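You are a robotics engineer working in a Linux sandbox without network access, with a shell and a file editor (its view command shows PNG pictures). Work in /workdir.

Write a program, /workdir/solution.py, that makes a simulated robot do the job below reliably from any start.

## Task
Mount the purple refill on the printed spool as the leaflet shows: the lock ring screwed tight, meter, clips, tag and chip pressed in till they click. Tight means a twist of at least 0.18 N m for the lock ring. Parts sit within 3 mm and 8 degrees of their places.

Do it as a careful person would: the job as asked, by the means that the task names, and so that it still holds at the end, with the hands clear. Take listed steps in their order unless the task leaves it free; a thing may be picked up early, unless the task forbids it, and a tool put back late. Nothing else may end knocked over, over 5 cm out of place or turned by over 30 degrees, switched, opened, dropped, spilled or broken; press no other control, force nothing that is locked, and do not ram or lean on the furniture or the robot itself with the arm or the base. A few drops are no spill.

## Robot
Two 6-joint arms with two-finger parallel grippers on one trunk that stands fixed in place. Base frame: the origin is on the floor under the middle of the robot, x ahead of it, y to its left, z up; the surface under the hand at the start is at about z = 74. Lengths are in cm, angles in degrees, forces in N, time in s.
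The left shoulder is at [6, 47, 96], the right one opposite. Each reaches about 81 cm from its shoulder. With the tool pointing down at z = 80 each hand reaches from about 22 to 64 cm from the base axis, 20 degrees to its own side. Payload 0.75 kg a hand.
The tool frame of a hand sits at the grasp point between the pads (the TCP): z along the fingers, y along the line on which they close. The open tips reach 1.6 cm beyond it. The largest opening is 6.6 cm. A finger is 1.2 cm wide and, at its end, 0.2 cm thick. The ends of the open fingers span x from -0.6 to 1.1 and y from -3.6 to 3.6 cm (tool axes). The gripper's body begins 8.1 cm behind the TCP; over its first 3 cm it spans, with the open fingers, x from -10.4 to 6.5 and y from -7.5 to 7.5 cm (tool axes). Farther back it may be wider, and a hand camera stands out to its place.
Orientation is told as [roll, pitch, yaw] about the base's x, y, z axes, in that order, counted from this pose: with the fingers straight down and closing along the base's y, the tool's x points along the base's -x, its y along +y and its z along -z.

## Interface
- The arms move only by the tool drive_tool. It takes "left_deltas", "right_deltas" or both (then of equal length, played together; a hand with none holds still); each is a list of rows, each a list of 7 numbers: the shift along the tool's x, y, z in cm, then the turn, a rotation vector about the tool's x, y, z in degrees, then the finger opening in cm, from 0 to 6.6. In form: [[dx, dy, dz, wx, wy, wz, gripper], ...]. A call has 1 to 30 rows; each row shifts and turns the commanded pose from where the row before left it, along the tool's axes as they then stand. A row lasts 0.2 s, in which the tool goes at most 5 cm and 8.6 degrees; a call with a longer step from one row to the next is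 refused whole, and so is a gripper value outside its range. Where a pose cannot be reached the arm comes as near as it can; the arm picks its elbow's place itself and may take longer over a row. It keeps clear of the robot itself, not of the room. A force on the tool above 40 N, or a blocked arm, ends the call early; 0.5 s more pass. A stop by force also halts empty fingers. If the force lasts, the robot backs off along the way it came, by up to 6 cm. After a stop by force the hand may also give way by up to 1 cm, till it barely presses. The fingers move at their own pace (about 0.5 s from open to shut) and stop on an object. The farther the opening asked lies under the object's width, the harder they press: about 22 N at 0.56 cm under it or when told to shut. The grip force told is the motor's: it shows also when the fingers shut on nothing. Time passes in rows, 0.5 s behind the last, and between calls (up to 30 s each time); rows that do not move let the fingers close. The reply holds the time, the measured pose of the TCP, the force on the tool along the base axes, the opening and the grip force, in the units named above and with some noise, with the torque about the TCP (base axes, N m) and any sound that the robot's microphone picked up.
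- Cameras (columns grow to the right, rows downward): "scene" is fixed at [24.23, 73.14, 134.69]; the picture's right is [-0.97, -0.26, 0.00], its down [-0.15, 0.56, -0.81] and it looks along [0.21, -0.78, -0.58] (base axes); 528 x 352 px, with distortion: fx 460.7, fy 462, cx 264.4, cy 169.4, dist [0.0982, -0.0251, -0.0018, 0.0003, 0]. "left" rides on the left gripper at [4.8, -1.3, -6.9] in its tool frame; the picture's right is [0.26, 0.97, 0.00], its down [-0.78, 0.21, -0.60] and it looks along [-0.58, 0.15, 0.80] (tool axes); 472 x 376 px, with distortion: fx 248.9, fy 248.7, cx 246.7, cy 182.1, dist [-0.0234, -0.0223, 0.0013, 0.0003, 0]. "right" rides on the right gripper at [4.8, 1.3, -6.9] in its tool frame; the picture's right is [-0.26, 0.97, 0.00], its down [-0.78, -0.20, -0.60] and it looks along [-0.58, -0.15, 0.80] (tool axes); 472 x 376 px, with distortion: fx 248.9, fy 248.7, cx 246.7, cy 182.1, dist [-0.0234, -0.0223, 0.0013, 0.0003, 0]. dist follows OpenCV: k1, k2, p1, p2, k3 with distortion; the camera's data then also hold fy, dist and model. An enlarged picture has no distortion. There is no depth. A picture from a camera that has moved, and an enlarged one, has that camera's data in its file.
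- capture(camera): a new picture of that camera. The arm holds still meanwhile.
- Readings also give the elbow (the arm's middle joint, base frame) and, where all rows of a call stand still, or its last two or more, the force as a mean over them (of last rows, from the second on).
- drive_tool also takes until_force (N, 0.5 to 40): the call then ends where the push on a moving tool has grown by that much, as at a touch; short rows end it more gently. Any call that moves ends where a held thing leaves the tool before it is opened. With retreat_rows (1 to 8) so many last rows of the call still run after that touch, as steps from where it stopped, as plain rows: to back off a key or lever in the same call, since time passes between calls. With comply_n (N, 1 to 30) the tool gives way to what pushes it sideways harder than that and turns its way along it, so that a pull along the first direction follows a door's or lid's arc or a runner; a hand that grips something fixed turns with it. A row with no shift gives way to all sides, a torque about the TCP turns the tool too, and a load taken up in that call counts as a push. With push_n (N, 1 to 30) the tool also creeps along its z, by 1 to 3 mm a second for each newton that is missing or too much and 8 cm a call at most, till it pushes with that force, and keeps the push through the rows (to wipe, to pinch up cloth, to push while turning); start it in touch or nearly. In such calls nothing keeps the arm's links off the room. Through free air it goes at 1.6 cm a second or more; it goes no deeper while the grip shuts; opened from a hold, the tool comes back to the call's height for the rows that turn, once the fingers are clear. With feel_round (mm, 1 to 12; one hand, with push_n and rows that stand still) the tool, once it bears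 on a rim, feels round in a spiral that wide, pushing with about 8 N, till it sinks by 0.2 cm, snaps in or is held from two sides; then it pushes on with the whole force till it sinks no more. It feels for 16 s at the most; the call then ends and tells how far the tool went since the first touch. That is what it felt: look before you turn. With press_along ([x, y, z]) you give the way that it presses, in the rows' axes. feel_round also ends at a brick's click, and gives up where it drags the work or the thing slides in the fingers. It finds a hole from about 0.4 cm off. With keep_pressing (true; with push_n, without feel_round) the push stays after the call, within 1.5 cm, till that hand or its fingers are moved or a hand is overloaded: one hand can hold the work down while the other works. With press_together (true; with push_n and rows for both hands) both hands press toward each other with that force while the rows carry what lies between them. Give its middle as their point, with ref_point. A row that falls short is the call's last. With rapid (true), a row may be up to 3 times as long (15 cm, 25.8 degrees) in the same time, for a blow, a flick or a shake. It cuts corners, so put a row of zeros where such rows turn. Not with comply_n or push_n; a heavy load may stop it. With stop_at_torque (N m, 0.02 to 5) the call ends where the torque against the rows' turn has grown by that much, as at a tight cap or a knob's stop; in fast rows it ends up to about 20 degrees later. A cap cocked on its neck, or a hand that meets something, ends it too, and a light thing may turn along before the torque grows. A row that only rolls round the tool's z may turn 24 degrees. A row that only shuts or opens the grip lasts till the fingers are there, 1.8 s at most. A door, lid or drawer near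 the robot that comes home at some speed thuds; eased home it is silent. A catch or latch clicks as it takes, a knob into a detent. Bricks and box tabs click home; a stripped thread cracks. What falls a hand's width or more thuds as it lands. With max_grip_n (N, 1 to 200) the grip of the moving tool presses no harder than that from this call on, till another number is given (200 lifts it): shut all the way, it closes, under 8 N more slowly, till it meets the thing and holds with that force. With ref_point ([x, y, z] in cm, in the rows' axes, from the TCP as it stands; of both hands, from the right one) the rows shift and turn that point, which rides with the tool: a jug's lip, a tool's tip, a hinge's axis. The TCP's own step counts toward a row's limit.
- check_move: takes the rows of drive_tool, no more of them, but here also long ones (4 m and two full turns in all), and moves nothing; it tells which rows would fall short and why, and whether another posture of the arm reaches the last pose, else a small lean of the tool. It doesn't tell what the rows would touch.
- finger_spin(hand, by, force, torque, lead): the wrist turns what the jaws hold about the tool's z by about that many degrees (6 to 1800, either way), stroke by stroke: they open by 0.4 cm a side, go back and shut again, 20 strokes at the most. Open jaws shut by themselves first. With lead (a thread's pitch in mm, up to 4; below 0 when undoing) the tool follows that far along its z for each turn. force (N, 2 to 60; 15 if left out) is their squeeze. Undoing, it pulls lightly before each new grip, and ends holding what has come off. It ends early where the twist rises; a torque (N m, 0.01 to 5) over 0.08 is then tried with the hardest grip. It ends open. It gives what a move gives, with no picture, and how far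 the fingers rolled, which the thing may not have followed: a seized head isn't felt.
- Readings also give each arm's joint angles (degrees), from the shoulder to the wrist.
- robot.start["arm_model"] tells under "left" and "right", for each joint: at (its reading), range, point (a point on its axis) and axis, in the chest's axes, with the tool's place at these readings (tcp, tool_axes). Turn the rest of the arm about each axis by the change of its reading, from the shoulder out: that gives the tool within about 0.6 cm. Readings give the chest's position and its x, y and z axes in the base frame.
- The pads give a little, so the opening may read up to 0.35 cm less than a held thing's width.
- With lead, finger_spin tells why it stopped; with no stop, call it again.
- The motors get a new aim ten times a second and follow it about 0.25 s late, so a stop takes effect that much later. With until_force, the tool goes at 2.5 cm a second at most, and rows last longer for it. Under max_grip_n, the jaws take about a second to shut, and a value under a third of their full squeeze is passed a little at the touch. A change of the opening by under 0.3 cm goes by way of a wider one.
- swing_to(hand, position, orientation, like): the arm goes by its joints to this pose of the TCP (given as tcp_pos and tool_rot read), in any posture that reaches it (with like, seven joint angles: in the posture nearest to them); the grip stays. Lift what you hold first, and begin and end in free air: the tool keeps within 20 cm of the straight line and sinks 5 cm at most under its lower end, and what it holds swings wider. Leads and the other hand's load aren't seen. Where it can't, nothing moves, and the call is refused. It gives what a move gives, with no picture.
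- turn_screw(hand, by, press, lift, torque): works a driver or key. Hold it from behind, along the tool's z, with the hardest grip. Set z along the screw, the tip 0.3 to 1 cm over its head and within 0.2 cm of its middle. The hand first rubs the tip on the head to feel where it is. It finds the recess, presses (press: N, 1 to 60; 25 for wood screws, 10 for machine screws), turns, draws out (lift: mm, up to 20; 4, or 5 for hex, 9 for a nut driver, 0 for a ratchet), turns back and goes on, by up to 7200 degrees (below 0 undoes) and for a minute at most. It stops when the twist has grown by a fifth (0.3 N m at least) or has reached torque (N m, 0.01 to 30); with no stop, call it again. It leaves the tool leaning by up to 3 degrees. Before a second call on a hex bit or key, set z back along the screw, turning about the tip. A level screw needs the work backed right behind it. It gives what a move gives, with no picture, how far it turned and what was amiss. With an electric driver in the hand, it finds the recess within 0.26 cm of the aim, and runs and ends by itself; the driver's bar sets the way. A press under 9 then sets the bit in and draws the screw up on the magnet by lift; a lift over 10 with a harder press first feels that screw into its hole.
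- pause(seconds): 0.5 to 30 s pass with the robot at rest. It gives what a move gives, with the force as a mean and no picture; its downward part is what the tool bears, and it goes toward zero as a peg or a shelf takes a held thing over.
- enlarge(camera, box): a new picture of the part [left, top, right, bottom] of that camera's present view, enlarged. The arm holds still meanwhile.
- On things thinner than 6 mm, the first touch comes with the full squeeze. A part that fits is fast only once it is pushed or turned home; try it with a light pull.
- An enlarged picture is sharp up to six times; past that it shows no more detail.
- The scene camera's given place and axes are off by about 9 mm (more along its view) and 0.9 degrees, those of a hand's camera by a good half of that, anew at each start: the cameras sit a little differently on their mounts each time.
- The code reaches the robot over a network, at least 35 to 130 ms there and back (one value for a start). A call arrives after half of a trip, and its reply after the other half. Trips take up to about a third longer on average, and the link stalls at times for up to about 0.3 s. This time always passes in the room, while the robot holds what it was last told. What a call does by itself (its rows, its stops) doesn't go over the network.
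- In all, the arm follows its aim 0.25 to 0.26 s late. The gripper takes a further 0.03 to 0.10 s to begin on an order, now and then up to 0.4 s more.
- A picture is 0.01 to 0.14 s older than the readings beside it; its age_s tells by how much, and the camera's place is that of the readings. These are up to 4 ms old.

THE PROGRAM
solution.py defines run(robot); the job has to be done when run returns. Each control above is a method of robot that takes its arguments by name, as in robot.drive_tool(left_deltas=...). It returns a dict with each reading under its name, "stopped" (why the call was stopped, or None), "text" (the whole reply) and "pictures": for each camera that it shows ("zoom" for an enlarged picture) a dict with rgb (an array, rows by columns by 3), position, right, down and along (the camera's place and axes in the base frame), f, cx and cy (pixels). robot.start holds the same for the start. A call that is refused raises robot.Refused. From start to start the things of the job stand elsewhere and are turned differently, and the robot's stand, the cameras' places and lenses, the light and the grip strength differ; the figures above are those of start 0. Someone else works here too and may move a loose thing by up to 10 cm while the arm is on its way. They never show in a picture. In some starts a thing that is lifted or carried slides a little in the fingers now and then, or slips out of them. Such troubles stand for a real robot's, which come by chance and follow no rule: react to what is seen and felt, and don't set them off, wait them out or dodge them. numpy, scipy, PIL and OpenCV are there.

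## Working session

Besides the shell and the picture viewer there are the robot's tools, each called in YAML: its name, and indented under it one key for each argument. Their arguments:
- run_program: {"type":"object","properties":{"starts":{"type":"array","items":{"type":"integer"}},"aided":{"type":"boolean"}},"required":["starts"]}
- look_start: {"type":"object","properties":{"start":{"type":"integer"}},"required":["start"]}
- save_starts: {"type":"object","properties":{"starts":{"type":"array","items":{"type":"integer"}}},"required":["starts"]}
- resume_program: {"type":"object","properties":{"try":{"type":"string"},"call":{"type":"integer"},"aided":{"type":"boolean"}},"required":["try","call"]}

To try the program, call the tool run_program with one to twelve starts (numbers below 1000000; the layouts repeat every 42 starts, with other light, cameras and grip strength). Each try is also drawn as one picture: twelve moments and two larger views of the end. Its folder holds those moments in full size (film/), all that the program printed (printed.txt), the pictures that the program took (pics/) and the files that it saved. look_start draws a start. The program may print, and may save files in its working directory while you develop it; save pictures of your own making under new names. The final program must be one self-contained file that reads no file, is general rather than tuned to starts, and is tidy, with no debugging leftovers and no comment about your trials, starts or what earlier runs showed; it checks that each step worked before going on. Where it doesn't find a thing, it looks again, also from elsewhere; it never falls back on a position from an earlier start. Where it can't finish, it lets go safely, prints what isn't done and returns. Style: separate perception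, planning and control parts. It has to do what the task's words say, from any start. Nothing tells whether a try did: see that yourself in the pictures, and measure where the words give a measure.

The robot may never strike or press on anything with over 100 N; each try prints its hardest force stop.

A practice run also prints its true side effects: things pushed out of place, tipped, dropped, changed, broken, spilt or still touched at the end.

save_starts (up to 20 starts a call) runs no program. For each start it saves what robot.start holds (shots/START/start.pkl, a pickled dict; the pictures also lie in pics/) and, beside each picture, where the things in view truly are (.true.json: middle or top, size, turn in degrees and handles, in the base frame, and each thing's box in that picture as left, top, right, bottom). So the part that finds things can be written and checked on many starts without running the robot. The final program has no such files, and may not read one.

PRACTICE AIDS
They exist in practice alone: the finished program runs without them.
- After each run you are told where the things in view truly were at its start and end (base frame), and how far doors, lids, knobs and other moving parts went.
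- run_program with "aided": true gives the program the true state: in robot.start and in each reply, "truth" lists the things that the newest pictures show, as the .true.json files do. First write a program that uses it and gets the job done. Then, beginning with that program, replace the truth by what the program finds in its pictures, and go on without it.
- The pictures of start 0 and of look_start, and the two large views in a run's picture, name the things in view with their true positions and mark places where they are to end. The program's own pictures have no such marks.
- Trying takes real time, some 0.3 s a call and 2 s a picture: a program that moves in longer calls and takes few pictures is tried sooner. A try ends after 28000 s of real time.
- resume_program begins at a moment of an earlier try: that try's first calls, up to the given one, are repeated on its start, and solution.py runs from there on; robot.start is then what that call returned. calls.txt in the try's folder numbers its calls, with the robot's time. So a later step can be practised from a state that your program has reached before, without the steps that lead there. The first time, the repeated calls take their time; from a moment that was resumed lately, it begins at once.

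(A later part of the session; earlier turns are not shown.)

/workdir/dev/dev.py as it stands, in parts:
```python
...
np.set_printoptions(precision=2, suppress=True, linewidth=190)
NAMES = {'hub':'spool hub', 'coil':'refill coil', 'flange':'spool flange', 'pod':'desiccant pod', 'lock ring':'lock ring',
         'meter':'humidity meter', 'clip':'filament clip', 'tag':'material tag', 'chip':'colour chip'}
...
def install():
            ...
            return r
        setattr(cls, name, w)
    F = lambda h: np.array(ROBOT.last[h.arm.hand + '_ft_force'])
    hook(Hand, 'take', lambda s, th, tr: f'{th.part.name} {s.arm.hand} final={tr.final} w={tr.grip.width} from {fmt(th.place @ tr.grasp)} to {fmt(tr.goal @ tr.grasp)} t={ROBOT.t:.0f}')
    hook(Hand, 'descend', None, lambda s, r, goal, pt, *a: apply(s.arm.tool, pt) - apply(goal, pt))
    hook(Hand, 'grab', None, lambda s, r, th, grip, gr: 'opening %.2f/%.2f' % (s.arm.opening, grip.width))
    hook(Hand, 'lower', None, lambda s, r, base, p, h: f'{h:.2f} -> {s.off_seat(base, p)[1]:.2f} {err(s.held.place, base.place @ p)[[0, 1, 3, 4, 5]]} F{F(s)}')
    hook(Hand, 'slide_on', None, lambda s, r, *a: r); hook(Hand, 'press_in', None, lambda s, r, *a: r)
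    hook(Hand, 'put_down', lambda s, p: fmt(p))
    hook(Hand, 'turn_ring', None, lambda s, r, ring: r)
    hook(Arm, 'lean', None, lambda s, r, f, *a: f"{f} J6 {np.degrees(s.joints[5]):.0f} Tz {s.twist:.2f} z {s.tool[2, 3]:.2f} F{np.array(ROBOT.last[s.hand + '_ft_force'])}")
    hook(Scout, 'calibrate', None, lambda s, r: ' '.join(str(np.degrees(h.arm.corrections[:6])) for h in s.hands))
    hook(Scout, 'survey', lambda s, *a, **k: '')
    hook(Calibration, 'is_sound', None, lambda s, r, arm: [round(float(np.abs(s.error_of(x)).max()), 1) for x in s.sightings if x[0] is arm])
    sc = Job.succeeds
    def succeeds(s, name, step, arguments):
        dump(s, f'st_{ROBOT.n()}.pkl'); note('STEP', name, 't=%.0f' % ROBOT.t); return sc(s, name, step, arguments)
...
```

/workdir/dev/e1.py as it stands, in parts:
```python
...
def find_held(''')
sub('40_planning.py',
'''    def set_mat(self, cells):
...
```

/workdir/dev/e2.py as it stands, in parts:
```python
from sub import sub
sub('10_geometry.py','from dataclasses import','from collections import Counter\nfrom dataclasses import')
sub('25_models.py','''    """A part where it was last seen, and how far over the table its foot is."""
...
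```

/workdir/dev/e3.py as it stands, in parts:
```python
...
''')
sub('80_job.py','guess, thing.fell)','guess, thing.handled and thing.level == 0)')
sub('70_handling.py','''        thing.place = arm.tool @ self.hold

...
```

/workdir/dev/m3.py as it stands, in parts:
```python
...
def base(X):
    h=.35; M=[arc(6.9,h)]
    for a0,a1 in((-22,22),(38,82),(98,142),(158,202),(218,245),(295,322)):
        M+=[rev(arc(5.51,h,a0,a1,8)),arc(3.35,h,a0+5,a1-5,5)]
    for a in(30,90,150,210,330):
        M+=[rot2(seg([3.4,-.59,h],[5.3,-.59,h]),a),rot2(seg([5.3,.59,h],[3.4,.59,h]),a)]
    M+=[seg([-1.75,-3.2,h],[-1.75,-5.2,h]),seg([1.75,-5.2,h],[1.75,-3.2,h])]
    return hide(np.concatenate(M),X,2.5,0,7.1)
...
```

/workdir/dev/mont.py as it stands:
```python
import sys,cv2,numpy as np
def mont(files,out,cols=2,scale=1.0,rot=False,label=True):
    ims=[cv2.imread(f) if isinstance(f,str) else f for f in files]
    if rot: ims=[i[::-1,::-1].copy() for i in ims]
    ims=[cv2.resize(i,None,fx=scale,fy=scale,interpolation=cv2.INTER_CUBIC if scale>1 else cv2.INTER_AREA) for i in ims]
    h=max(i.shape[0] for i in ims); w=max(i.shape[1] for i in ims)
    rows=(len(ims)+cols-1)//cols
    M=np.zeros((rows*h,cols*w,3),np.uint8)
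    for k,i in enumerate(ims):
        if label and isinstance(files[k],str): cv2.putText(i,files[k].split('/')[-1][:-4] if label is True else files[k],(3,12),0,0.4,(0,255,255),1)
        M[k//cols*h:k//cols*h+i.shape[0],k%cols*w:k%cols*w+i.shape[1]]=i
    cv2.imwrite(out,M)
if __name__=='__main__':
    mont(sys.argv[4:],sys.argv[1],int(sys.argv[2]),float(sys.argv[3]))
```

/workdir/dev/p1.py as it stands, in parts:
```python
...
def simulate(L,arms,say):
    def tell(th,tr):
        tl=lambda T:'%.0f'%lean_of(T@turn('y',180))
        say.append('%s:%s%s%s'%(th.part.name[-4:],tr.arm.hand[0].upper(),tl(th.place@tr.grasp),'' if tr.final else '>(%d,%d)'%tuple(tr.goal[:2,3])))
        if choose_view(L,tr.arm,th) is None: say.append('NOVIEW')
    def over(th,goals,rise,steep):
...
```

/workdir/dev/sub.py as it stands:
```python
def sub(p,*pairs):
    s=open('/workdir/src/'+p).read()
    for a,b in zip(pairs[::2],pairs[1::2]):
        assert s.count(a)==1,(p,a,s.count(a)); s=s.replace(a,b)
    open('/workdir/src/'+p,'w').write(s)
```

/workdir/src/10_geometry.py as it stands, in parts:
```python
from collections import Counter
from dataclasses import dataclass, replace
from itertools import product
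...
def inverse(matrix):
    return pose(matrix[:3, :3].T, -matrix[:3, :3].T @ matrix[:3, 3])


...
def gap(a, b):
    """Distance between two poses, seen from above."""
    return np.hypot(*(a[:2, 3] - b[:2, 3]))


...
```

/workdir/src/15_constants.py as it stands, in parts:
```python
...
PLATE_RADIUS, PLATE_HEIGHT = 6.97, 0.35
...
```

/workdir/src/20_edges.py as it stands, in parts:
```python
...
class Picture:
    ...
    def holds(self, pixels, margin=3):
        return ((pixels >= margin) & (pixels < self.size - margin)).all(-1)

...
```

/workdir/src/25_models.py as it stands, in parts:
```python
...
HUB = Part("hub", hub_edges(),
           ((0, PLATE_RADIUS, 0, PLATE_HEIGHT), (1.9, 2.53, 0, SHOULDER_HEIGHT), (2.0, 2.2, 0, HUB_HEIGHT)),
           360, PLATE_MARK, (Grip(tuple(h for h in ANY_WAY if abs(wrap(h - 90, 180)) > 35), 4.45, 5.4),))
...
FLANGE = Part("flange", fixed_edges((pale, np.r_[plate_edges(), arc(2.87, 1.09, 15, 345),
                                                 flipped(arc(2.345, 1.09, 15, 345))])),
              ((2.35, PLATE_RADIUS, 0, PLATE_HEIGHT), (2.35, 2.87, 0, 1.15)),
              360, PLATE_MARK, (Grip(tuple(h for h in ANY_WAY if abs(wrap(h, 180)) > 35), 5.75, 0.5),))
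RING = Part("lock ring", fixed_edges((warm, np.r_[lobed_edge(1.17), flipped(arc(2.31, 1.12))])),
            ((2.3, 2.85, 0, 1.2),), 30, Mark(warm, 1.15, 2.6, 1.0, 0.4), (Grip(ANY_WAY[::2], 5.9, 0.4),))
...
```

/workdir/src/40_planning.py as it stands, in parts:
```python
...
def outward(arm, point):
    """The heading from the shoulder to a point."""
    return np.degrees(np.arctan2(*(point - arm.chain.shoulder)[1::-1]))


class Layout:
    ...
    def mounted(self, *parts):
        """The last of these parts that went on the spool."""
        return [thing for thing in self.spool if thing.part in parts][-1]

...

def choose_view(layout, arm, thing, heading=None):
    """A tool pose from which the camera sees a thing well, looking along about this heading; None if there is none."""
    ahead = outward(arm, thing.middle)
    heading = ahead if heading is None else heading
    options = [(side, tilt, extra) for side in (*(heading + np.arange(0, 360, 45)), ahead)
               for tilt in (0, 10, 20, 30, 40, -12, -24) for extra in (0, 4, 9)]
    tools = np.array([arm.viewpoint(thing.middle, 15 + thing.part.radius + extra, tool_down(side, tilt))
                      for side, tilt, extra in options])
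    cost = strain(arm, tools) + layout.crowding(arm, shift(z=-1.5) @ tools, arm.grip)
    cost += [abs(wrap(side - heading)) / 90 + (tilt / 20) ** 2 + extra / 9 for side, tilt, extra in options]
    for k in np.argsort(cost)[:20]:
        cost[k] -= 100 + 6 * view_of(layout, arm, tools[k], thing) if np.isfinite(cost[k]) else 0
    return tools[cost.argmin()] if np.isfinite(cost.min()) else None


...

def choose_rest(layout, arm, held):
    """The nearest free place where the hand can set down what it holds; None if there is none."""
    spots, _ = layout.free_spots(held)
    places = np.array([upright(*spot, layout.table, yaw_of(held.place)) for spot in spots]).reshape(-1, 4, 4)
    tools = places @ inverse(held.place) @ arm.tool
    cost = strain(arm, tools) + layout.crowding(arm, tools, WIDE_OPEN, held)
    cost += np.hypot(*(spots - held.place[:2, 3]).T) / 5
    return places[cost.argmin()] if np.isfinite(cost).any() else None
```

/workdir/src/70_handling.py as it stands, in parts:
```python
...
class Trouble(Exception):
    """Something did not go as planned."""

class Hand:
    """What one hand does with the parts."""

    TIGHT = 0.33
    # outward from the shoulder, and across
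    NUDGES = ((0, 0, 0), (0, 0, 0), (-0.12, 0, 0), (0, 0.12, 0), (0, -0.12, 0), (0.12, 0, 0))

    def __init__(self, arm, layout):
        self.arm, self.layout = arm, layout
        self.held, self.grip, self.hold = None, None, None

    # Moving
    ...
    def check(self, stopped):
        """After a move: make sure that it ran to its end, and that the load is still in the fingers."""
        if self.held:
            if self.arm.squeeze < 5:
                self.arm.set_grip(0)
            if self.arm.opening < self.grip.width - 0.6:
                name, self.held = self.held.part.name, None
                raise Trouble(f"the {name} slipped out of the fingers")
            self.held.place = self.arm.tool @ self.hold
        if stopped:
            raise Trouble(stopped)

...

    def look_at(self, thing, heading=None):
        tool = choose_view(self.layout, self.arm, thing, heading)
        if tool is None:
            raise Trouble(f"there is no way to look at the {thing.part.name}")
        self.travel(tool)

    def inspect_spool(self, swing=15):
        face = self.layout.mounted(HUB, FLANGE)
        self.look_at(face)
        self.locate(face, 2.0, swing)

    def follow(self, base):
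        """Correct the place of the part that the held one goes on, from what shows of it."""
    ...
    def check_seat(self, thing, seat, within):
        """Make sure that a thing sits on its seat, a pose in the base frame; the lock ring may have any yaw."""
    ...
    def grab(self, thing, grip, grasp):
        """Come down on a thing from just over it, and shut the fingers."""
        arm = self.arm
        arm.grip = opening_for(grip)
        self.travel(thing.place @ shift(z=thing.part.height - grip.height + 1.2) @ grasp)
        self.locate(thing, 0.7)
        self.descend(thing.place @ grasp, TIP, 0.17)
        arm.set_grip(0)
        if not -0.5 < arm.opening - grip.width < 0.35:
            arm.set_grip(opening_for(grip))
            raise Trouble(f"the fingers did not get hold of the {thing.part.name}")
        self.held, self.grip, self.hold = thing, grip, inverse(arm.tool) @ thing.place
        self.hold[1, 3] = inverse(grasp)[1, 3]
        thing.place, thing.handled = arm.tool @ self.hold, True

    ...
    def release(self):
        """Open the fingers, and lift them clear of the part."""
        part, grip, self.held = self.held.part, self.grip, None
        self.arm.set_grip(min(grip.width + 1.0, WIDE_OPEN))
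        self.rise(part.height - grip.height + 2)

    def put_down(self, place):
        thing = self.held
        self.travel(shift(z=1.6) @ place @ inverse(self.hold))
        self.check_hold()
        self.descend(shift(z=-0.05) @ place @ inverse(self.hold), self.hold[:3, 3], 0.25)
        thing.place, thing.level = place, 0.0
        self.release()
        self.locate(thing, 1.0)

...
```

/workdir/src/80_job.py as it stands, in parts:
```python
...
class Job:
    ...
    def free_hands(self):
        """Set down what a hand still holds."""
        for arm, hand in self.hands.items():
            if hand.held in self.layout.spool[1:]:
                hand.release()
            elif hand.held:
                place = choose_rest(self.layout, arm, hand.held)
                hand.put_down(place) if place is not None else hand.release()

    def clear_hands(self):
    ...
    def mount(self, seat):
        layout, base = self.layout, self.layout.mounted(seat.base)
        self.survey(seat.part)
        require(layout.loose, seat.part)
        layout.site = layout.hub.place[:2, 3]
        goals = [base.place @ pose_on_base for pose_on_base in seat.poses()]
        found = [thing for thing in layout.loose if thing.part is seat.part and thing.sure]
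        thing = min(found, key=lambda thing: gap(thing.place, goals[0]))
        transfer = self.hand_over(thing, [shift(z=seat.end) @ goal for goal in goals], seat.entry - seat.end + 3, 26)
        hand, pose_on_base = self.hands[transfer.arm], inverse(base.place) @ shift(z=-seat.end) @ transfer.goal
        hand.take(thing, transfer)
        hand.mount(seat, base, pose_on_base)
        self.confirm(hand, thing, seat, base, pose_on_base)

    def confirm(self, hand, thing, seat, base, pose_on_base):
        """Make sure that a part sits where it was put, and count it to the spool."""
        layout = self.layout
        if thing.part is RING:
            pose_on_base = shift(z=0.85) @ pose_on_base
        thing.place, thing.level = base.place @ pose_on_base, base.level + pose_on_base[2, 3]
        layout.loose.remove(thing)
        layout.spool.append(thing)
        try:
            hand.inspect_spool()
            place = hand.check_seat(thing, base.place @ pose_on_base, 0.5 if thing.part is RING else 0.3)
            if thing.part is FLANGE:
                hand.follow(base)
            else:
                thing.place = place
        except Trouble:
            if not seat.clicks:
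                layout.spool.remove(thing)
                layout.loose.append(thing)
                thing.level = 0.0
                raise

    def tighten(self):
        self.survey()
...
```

```bash
cd /workdir/dev && cat > e4.py <<'E'
from sub import sub
sub('70_handling.py',
'''class Hand:
''','''class Slip(Trouble):
    """A part fell out of the fingers."""


class Hand:
''',
'''raise Trouble(f"the {name} slipped''','''raise Slip(f"the {name} slipped''',
'''        self.held, self.grip, self.hold = None, None, None
''','''        self.held = self.grip = self.hold = self.taken_from = None
''',
'''        self.held, self.grip, self.hold = thing, grip, inverse(arm.tool) @ thing.place
''','''        self.held, self.grip, self.hold, self.taken_from = thing, grip, inverse(arm.tool) @ thing.place, thing.place
''',
'''    def inspect_spool(self, swing=15):
        face = self.layout.mounted(HUB, FLANGE)
        self.look_at(face)
''','''    def inspect_spool(self, swing=15, side=0):
        face = self.layout.mounted(HUB, FLANGE)
        self.look_at(face, outward(self.arm, face.middle) + side)
''',
'''    def look_at(self, thing, heading=None):''','''    def look_at(self, thing, heading):''',
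'''    def put_down(self, place):
        thing = self.held
''','''    def put_down(self, place=None):
        """Set the held part down at this place; without one, at the nearest that is free or back where it lay."""
        thing = self.held
        if place is None:
            place = choose_rest(self.layout, self.arm, thing, self.taken_from)
''')
sub('40_planning.py',
'''def choose_view(layout, arm, thing, heading=None):''','''def choose_view(layout, arm, thing, heading):''',
'''    ahead = outward(arm, thing.middle)
    heading = ahead if heading is None else heading
    options = [(side, tilt, extra) for side in (*(heading + np.arange(0, 360, 45)), ahead)
''','''    options = [(side, tilt, extra) for side in (*(heading + np.arange(0, 360, 45)), outward(arm, thing.middle))
''',
'''def choose_rest(layout, arm, held):
    """The nearest free place where the hand can set down what it holds; None if there is none."""''',
'''def choose_rest(layout, arm, held, otherwise):
    """The nearest free place where the hand can set down what it holds."""''',
'''if np.isfinite(cost).any() else None''','''if np.isfinite(cost).any() else otherwise''')
sub('80_job.py',
'''        for arm, hand in self.hands.items():
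            if hand.held in self.layout.spool[1:]:
                hand.release()
            elif hand.held:
                place = choose_rest(self.layout, arm, hand.held)
                hand.put_down(place) if place is not None else hand.release()
''','''        for hand in self.hands.values():
            if hand.held in self.layout.spool[1:]:
                hand.release()
            elif hand.held:
                hand.put_down()
''',
'''        hand.mount(seat, base, pose_on_base)
        self.confirm(hand, thing, seat, base, pose_on_base)
''','''        try:
            hand.mount(seat, base, pose_on_base)
        except Slip:
            if seat.clicks or gap(hand.arm.tool, base.place) > PLATE_RADIUS:
                raise
        self.confirm(hand, thing, seat, base, pose_on_base)
''',
'''        """Make sure that a part sits where it was put, and count it to the spool."""''',
'''        """Count a part to the spool if it has clicked or is seen on its seat, from one side or another."""''',
'''        try:
            hand.inspect_spool()
            place = hand.check_seat(thing, base.place @ pose_on_base, 0.5 if thing.part is RING else 0.3)
            if thing.part is FLANGE:
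                hand.follow(base)
            else:
                thing.place = place
        except Trouble:
            if not seat.clicks:
                layout.spool.remove(thing)
                layout.loose.append(thing)
                thing.level = 0.0
                raise
''','''        for side in (0, 70, -70):
            with suppress(Trouble):
                hand.inspect_spool(side=side)
                place = hand.check_seat(thing, base.place @ pose_on_base, 0.5 if thing.part is RING else 0.3)
                if thing.part is not FLANGE:
                    thing.place = place
                return
        if not seat.clicks:
            layout.spool.remove(thing)
            layout.loose.append(thing)
            thing.level = 0.0
            raise Trouble(f"the {thing.part.name} is not on its seat")
''')
sub('10_geometry.py','from dataclasses import','from contextlib import suppress\nfrom dataclasses import')
E
python e4.py; sed -i 's/choose_view(L,tr.arm,th)/choose_view(L,tr.arm,th,outward(tr.arm,th.middle))/' p1.py; sed -i "s/hook(Hand, 'put_down', lambda s, p: fmt(p))/hook(Hand, 'put_down', lambda s, p=None: fmt(p) if p is not None else 'rest')/" dev.py
cd ..; grep -h "check_seat" runs/029*/notes.txt | awk '{print $3, $4, $5}' | sed 's/ring //' | sort | awk '{n[$1]++; if(n[$1]<=4) s[$1]=s[$1] " " $2 "/" $3} END{for(k in n) print k, n[k], s[k]}'; grep -h "check_seat lock" runs/029*/notes.txt | awk '{print $5}' | sort | head -5 | xargs; for w in locate identify; do grep -h " $w " runs/029*/notes.txt | sed 's/lock ring/ring/' | awk -v w=$w '{v=substr($4,2)+0; if(w=="locate"||v>0.45) print $3, $4"/"$5}' | sort | awk '{n[$1]++; if(n[$1]<=7) s[$1]=s[$1] " " $2} END{for(k in n) print k, n[k], s[k]}'; echo; done
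```

```text
tag 11  s0.71/c1.00 s0.76/c1.00 s0.78/c1.00 s0.81/c0.94
lock 71  s0.65/ s0.67/ s0.68/ s0.68/
flange 11  s0.65/c0.87 s0.73/c0.86 s0.74/c0.89 s0.76/c0.84
clip 22  s0.00/c0.00 s0.00/c0.00 s0.69/c0.67 s0.73/c1.00
pod 11  s0.44/c0.20 s0.47/c0.37 s0.50/c0.45 s0.52/c0.26
meter 11  s0.81/c1.00 s0.83/c1.00 s0.83/c1.00 s0.83/c1.00
chip 11  s0.67/c1.00 s0.73/c0.83 s0.75/c0.88 s0.75/c1.00
coil 12  s0.63/c0.67 s0.65/c0.73 s0.65/c0.74 s0.65/c0.75
s0.65 s0.67 s0.68 s0.68 s0.69
tag 28  s0.81/c1.00 s0.82/c1.00 s0.83/c1.00 s0.90/c1.00 s0.92/c1.00 s0.93/c1.00 s0.93/c1.00
flange 278  s0.06/c0.84 s0.54/c0.12 s0.58/c0.13 s0.58/c0.46 s0.59/c0.37 s0.61/c0.31 s0.62/c0.36
clip 53  s0.71/c1.00 s0.72/c1.00 s0.72/c1.00 s0.74/c1.00 s0.74/c1.00 s0.74/c1.00 s0.76/c1.00
pod 24  s0.05/c1.00 s0.87/c0.92 s0.89/c1.00 s0.89/c1.00 s0.90/c0.94 s0.90/c1.00 s0.91/c0.90
ring 88  s0.71/c1.00 s0.71/c1.00 s0.72/c1.00 s0.72/c1.00 s0.73/c1.00 s0.74/c1.00 s0.74/c1.00
meter 26  s0.21/c1.00 s0.49/c1.00 s0.53/c1.00 s0.82/c1.00 s0.84/c1.00 s0.86/c1.00 s0.87/c1.00
chip 28  s0.75/c1.00 s0.79/c1.00 s0.81/c1.00 s0.83/c1.00 s0.83/c1.00 s0.85/c1.00 s0.85/c1.00
hub 74  s0.26/c0.17 s0.27/c0.17 s0.32/c0.19 s0.39/c0.17 s0.46/c0.14 s0.48/c0.15 s0.52/c0.12
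coil 24  s0.64/c0.68 s0.64/c0.79 s0.65/c0.98 s0.66/c0.63 s0.66/c0.75 s0.68/c0.70 s0.69/c0.74

tag 37  s0.46/c1.00 s0.47/c1.00 s0.49/c1.00 s0.49/c1.00 s0.50/c0.61 s0.50/c0.63 s0.53/c1.00
flange 54  s0.48/c0.80 s0.49/c0.80 s0.50/c1.00 s0.51/c1.00 s0.52/c0.99 s0.52/c0.99 s0.53/c0.99
clip 47  s0.62/c1.00 s0.67/c1.00 s0.68/c1.00 s0.69/c1.00 s0.69/c1.00 s0.69/c1.00 s0.72/c1.00
pod 22  s0.88/c1.00 s0.89/c1.00 s0.90/c0.48 s0.90/c1.00 s0.90/c1.00 s0.91/c1.00 s0.92/c0.57
ring 26  s0.46/c1.00 s0.47/c0.10 s0.50/c0.10 s0.50/c1.00 s0.51/c1.00 s0.53/c1.00 s0.57/c1.00
meter 56  s0.46/c1.00 s0.46/c1.00 s0.46/c1.00 s0.46/c1.00 s0.46/c1.00 s0.47/c1.00 s0.48/c0.78
chip 23  s0.65/c1.00 s0.69/c1.00 s0.69/c1.00 s0.69/c1.00 s0.71/c1.00 s0.72/c1.00 s0.78/c1.00
hub 55  s0.47/c0.87 s0.53/c0.81 s0.53/c0.86 s0.56/c0.85 s0.56/c0.88 s0.57/c0.74 s0.57/c0.80
coil 18  s0.48/c0.87 s0.49/c1.00 s0.50/c1.00 s0.52/c1.00 s0.56/c1.00 s0.63/c0.90 s0.63/c1.00
```

```bash
cd /workdir; grep -E "locate meter s0.[2-5]" runs/029*/notes.txt | sed 's/  */ /g; s/runs.029_//; s/.notes.txt//'; cat > dev/t3.py <<'E'
from lib import *
import re, collections
D=collections.defaultdict(list); Fa=collections.defaultdict(list)
for f in sorted(glob.glob('/workdir/runs/029*/notes.txt')):
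    run=f.split('/')[-2]
    for l in open(f):
        m=re.match(r'#(\d+) +identify (\w+) (?:ring )?s(\S+) c(\S+) .*T\[(\S+) (\S+) (\S+) y(\S+)',l)
        if m and float(m[4])>.55:
            (D if np.hypot(float(m[5]),float(m[6]))<(1.0 if int(m[1])>45 else 3) and abs(float(m[8]))<12 else Fa)[m[2]].append((float(m[3]),run[9:],m[1],m[8]))
for k in D: print(k,len(D[k]),'true',' '.join('%.2f(%s#%s)'%x[:3] for x in sorted(D[k])[:5]),'| false',' '.join('%.2f(%s#%s y%s)'%x for x in sorted(Fa[k])[-4:]))
E
cd dev; python t3.py; cd ..; python dev/mont.py /tmp/m.png 3 0.8 $(ls runs/029_start{2,4,6,8,11,14}/o/*check_seat_pod.jpg)
```

```text
start19:#447 locate meter s0.21 c1.00 (31.02 31.00 74.09 y-0.3 l0.0) T[-9.68 0.60 0.09 y-19 tilt0]
start6:#411 locate meter s0.53 c1.00 (32.18 2.39 73.66 y-29.7 l0.1) T[2.38 -31.41 -0.34 y-83 tilt0]
start6:#414 locate meter s0.49 c1.00 (32.19 2.33 73.60 y-29.8 l0.2) T[2.39 -31.47 -0.40 y-83 tilt0]
hub 26 true 0.56(19#451) 0.65(18#431) 0.77(18#412) 0.78(2#4) 0.79(2#52) | false 0.67(6#67 y-50) 0.68(16#7 y170) 0.69(16#66 y169) 0.73(6#4 y179)
flange 27 true 0.59(19#451) 0.62(6#418) 0.66(18#431) 0.72(18#412) 0.74(12#187) | false 0.58(19#57 y152) 0.76(12#68 y1) 0.84(4#4 y1) 0.86(4#6 y1)
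lock 23 true 0.46(12#879) 0.50(12#312) 0.51(12#512) 0.53(12#715) 0.57(2#54) | false 
meter 22 true 0.80(19#60) 0.82(12#1074) 0.82(12#305) 0.84(4#79) 0.87(18#395) | false 0.57(6#57 y-83) 0.58(16#59 y73) 0.58(16#61 y73) 0.64(6#73 y-83)
pod 21 true 0.88(17#73) 0.89(12#506) 0.90(16#73) 0.90(17#191) 0.91(20#74) | false 
tag 23 true 0.72(6#61) 0.74(6#422) 0.75(2#58) 0.78(12#710) 0.81(14#73) | false 0.56(16#60 y-74) 0.58(2#56 y13) 0.58(6#421 y84) 0.64(14#71 y-85)
clip 46 true 0.62(17#75) 0.67(12#513) 0.68(12#121) 0.69(12#1082) 0.69(12#875) | false 
chip 23 true 0.65(4#74) 0.69(12#1078) 0.69(12#712) 0.69(20#92) 0.71(20#245) | false 0.19(18#401 y-45) 0.27(18#400 y14) 0.42(18#402 y-2)
coil 39 true 0.02(12#606) 0.03(12#590) 0.04(12#1160) 0.04(12#1211) 0.04(12#1239) | false 0.13(12#1134 y0) 0.14(12#472 y0) 0.16(12#1247 y0) 0.85(6#68 y0)
```

View /tmp/m.png

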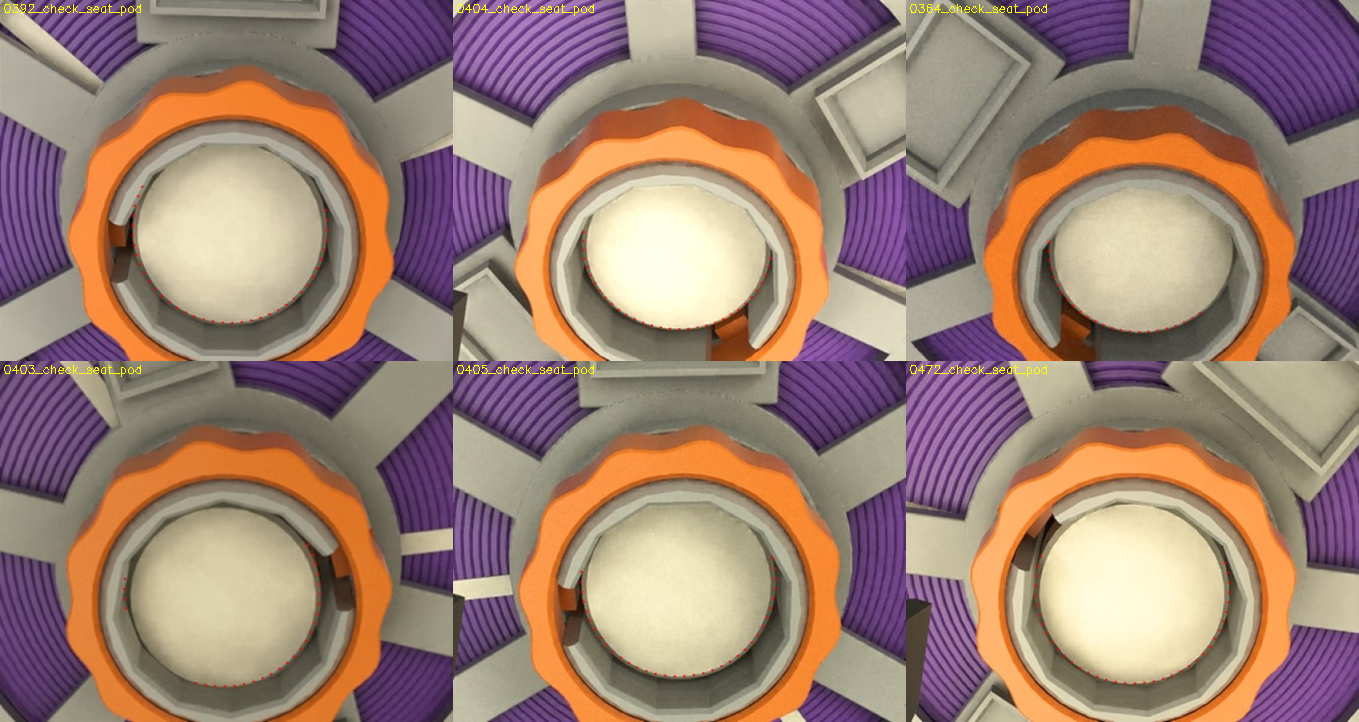

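```bash
cd /workdir && wc -l src/*.py && cat dev/build.sh && cat src/00_head.py src/10_geometry.py src/15_constants.py
```

```text
    7 src/00_head.py
  161 src/10_geometry.py
   19 src/15_constants.py
  259 src/20_edges.py
  176 src/25_models.py
  113 src/27_finding.py
   66 src/30_calibration.py
  302 src/40_planning.py
  146 src/50_arm.py
  268 src/70_handling.py
  294 src/80_job.py
 1811 total
#!/bin/bash
# build.sh [extra files]: src/*.py plus extras -> solution.py
cd /workdir; cat src/*.py "$@" > solution.py; python -m py_compile solution.py && rm -rf __pycache__
"""Mounts a filament refill on a printed spool.

The order is the leaflet's: hub, coil, flange, lock ring, desiccant pod, meter,
two clips, tag and chip. The parts are found by their colours and then placed
exactly by fitting their edges to enlarged pictures of the hand cameras. The
two spool plates first serve as targets for calibrating both arms.
"""

from collections import Counter
from contextlib import suppress
from dataclasses import dataclass, replace
from itertools import product
from typing import Callable

import cv2
import numpy as np

HANDS = ("left", "right")


# ======================================================================
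# Geometry. Lengths are in cm, poses are 4 x 4 matrices, angles in degrees
# except for joint angles and rotation vectors, which are in radians.
# ======================================================================

def pose(axes=np.eye(3), origin=(0, 0, 0)):
    matrix = np.eye(4)
    matrix[:3, :3], matrix[:3, 3] = axes, origin
    return matrix


def rotation(vector):
    return cv2.Rodrigues(np.asarray(vector, float))[0]


def rotation_vector(axes):
    return cv2.Rodrigues(np.ascontiguousarray(axes[:3, :3]))[0].ravel()


def turn(axis, angle):
    return pose(rotation(np.eye(3)["xyz".index(axis)] * np.radians(angle)))


def shift(x=0, y=0, z=0):
    return pose(origin=(x, y, z))


def upright(x, y, z, yaw=0):
    return shift(x, y, z) @ turn("z", yaw)


def inverse(matrix):
    return pose(matrix[:3, :3].T, -matrix[:3, :3].T @ matrix[:3, 3])


def from_twist(twist):
    return pose(rotation(twist[3:]), twist[:3])


def to_twist(matrix):
    return np.r_[matrix[:3, 3], rotation_vector(matrix)]


def difference(a, b):
    """Shift and rotation vector from pose b to pose a, along the base axes."""
    return np.r_[a[:3, 3] - b[:3, 3], rotation_vector(a[:3, :3] @ b[:3, :3].T)]


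def displaced(matrix, step):
    return pose(rotation(step[3:]) @ matrix[:3, :3], matrix[:3, 3] + step[:3])


def apply(matrix, points):
    return np.asarray(points, float) @ matrix[:3, :3].T + matrix[:3, 3]


def orthonormal(axes):
    left, _, right = np.linalg.svd(axes)
    return left @ right


def wrap(angle, period=360):
    return (angle + period / 2) % period - period / 2


def yaw_of(matrix):
    return np.degrees(np.arctan2(matrix[1, 0] - matrix[0, 1], matrix[0, 0] + matrix[1, 1]))


def lean_of(matrix):
    return np.degrees(np.arccos(np.clip(matrix[2, 2], -1, 1)))


def gap(a, b):
    """Distance between two poses, seen from above."""
    return np.hypot(*(a[:2, 3] - b[:2, 3]))


def tool_down(heading, tilt=0):
    """The tool pointing down, its camera looking along the heading and its fingers tilted that way."""
    return turn("z", heading) @ turn("y", 180 - tilt)


class Chain:
    """Kinematics of one arm."""

    JOINTS = [0, 1, 3, 4, 5, 6]
    WRIST = 20.0
    STIFFNESS = np.array([43, 265, 227, 10, 37, 10])
    LEVER = np.array([1, 1, 1, WRIST, WRIST, WRIST])

    def __init__(self, start, hand):
        model = start["arm_model"][hand]
        chest = pose(orthonormal(np.transpose(start["chest axes"])), start["chest position"])
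        self.rest = np.radians(model["at"])[self.JOINTS]
        self.limits = np.radians(model["range"])[self.JOINTS].T
        self.points = apply(chest, model["point"])[self.JOINTS]
        axes = np.array(model["axis"])[self.JOINTS] @ chest[:3, :3].T
        self.axes = axes / np.linalg.norm(axes, axis=1)[:, None]
        self.rest_tool = chest @ pose(orthonormal(np.transpose(model["tool_axes"])), model["tcp"])
        self.shoulder = self.points[1]

    def forward(self, joints, with_jacobian=False):
        frame, points, axes = np.eye(4), [], []
        for axis, point, angle in zip(self.axes, self.points, joints - self.rest):
            points.append(apply(frame, point))
            axes.append(frame[:3, :3] @ axis)
            turned = rotation(axis * angle)
            frame = frame @ pose(turned, point - turned @ point)
        tool = frame @ self.rest_tool
        if not with_jacobian:
            return tool
        return tool, np.c_[np.cross(axes, tool[:3, 3] - np.array(points)), axes].T

    def solve(self, tool, seed):
        """The joint angles near the seed that give this tool pose, whether within their limits or not."""
        joints = np.array(seed, float)
        for _ in range(30):
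            now, jacobian = self.forward(joints, True)
            error, jacobian = difference(tool, now) * self.LEVER, jacobian * self.LEVER[:, None]
            if np.abs(error).max() < 1e-3:
                break
            step = np.linalg.solve(jacobian.T @ jacobian + 0.05 * np.eye(6), jacobian.T @ error)
            joints += step * min(1, 0.4 / np.abs(step).max())
        return joints

    def path(self, first, last, count, start=None, end=None):
        """Tool poses along a straight line between two postures, turning as the joints do."""
        path = np.array([self.forward(joints) for joints in np.linspace(first, last, count + 1)])
        start, end = path[0] if start is None else start, path[-1] if end is None else end
        path[:, :3, 3] = np.linspace(start[:3, 3], end[:3, 3], count + 1)
        return path

    def give(self, joints, force):
        """How far the soft joints give under this force on the tool (N along the base axes)."""
        return self.forward(joints, True)[1][:3].T @ force / 100 / self.STIFFNESS

    def to_wrist(self, tool):
        return apply(tool, [0, 0, -self.WRIST]) - self.shoulder

    def posture(self, tool):
        """The joint angles of the elbow-up posture for a tool that points roughly down."""
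        side, wrist = np.sign(self.axes[0, 2]), self.to_wrist(tool)
        waist = side * np.arctan2(wrist[1], wrist[0])
        heading = np.arctan2(-tool[0, 1], tool[1, 1])
        joints = self.solve(tool, [waist, 0.5, 1.3, 0, 1.3, waist - side * heading])
        joints[5] = wrap(joints[5], 2 * np.pi)
        return joints


# ======================================================================
# The hand and the parts, measured in their own frames. A part's origin is
# the middle of its foot; the spool's x axis points through key and slot.
# ======================================================================

WIDE_OPEN = 6.6
TIP = np.array([0.2, 0.0, 1.6])
FINGER_FACES = np.array([[0, -1, -0.09, -0.12], [0, 0, 1, 1.66], [1, 0, 0.25, 1.17], [-1, 0, 0.36, 0.95], [0, 1, 0.45, 0.95]])
EDGE_STRENGTH = 3.0

PLATE_RADIUS, PLATE_HEIGHT = 6.97, 0.35
HUB_HEIGHT, SHOULDER_HEIGHT = 7.1, 4.6
RING_DOWN = 1.25

FULL_SPAN = 60.58
TABLE, TRUNK_FRONT = 74.0, 14.0
NEAREST_LEAFLET, LEAFLET_SLOPE = 57.0, 0.36
```

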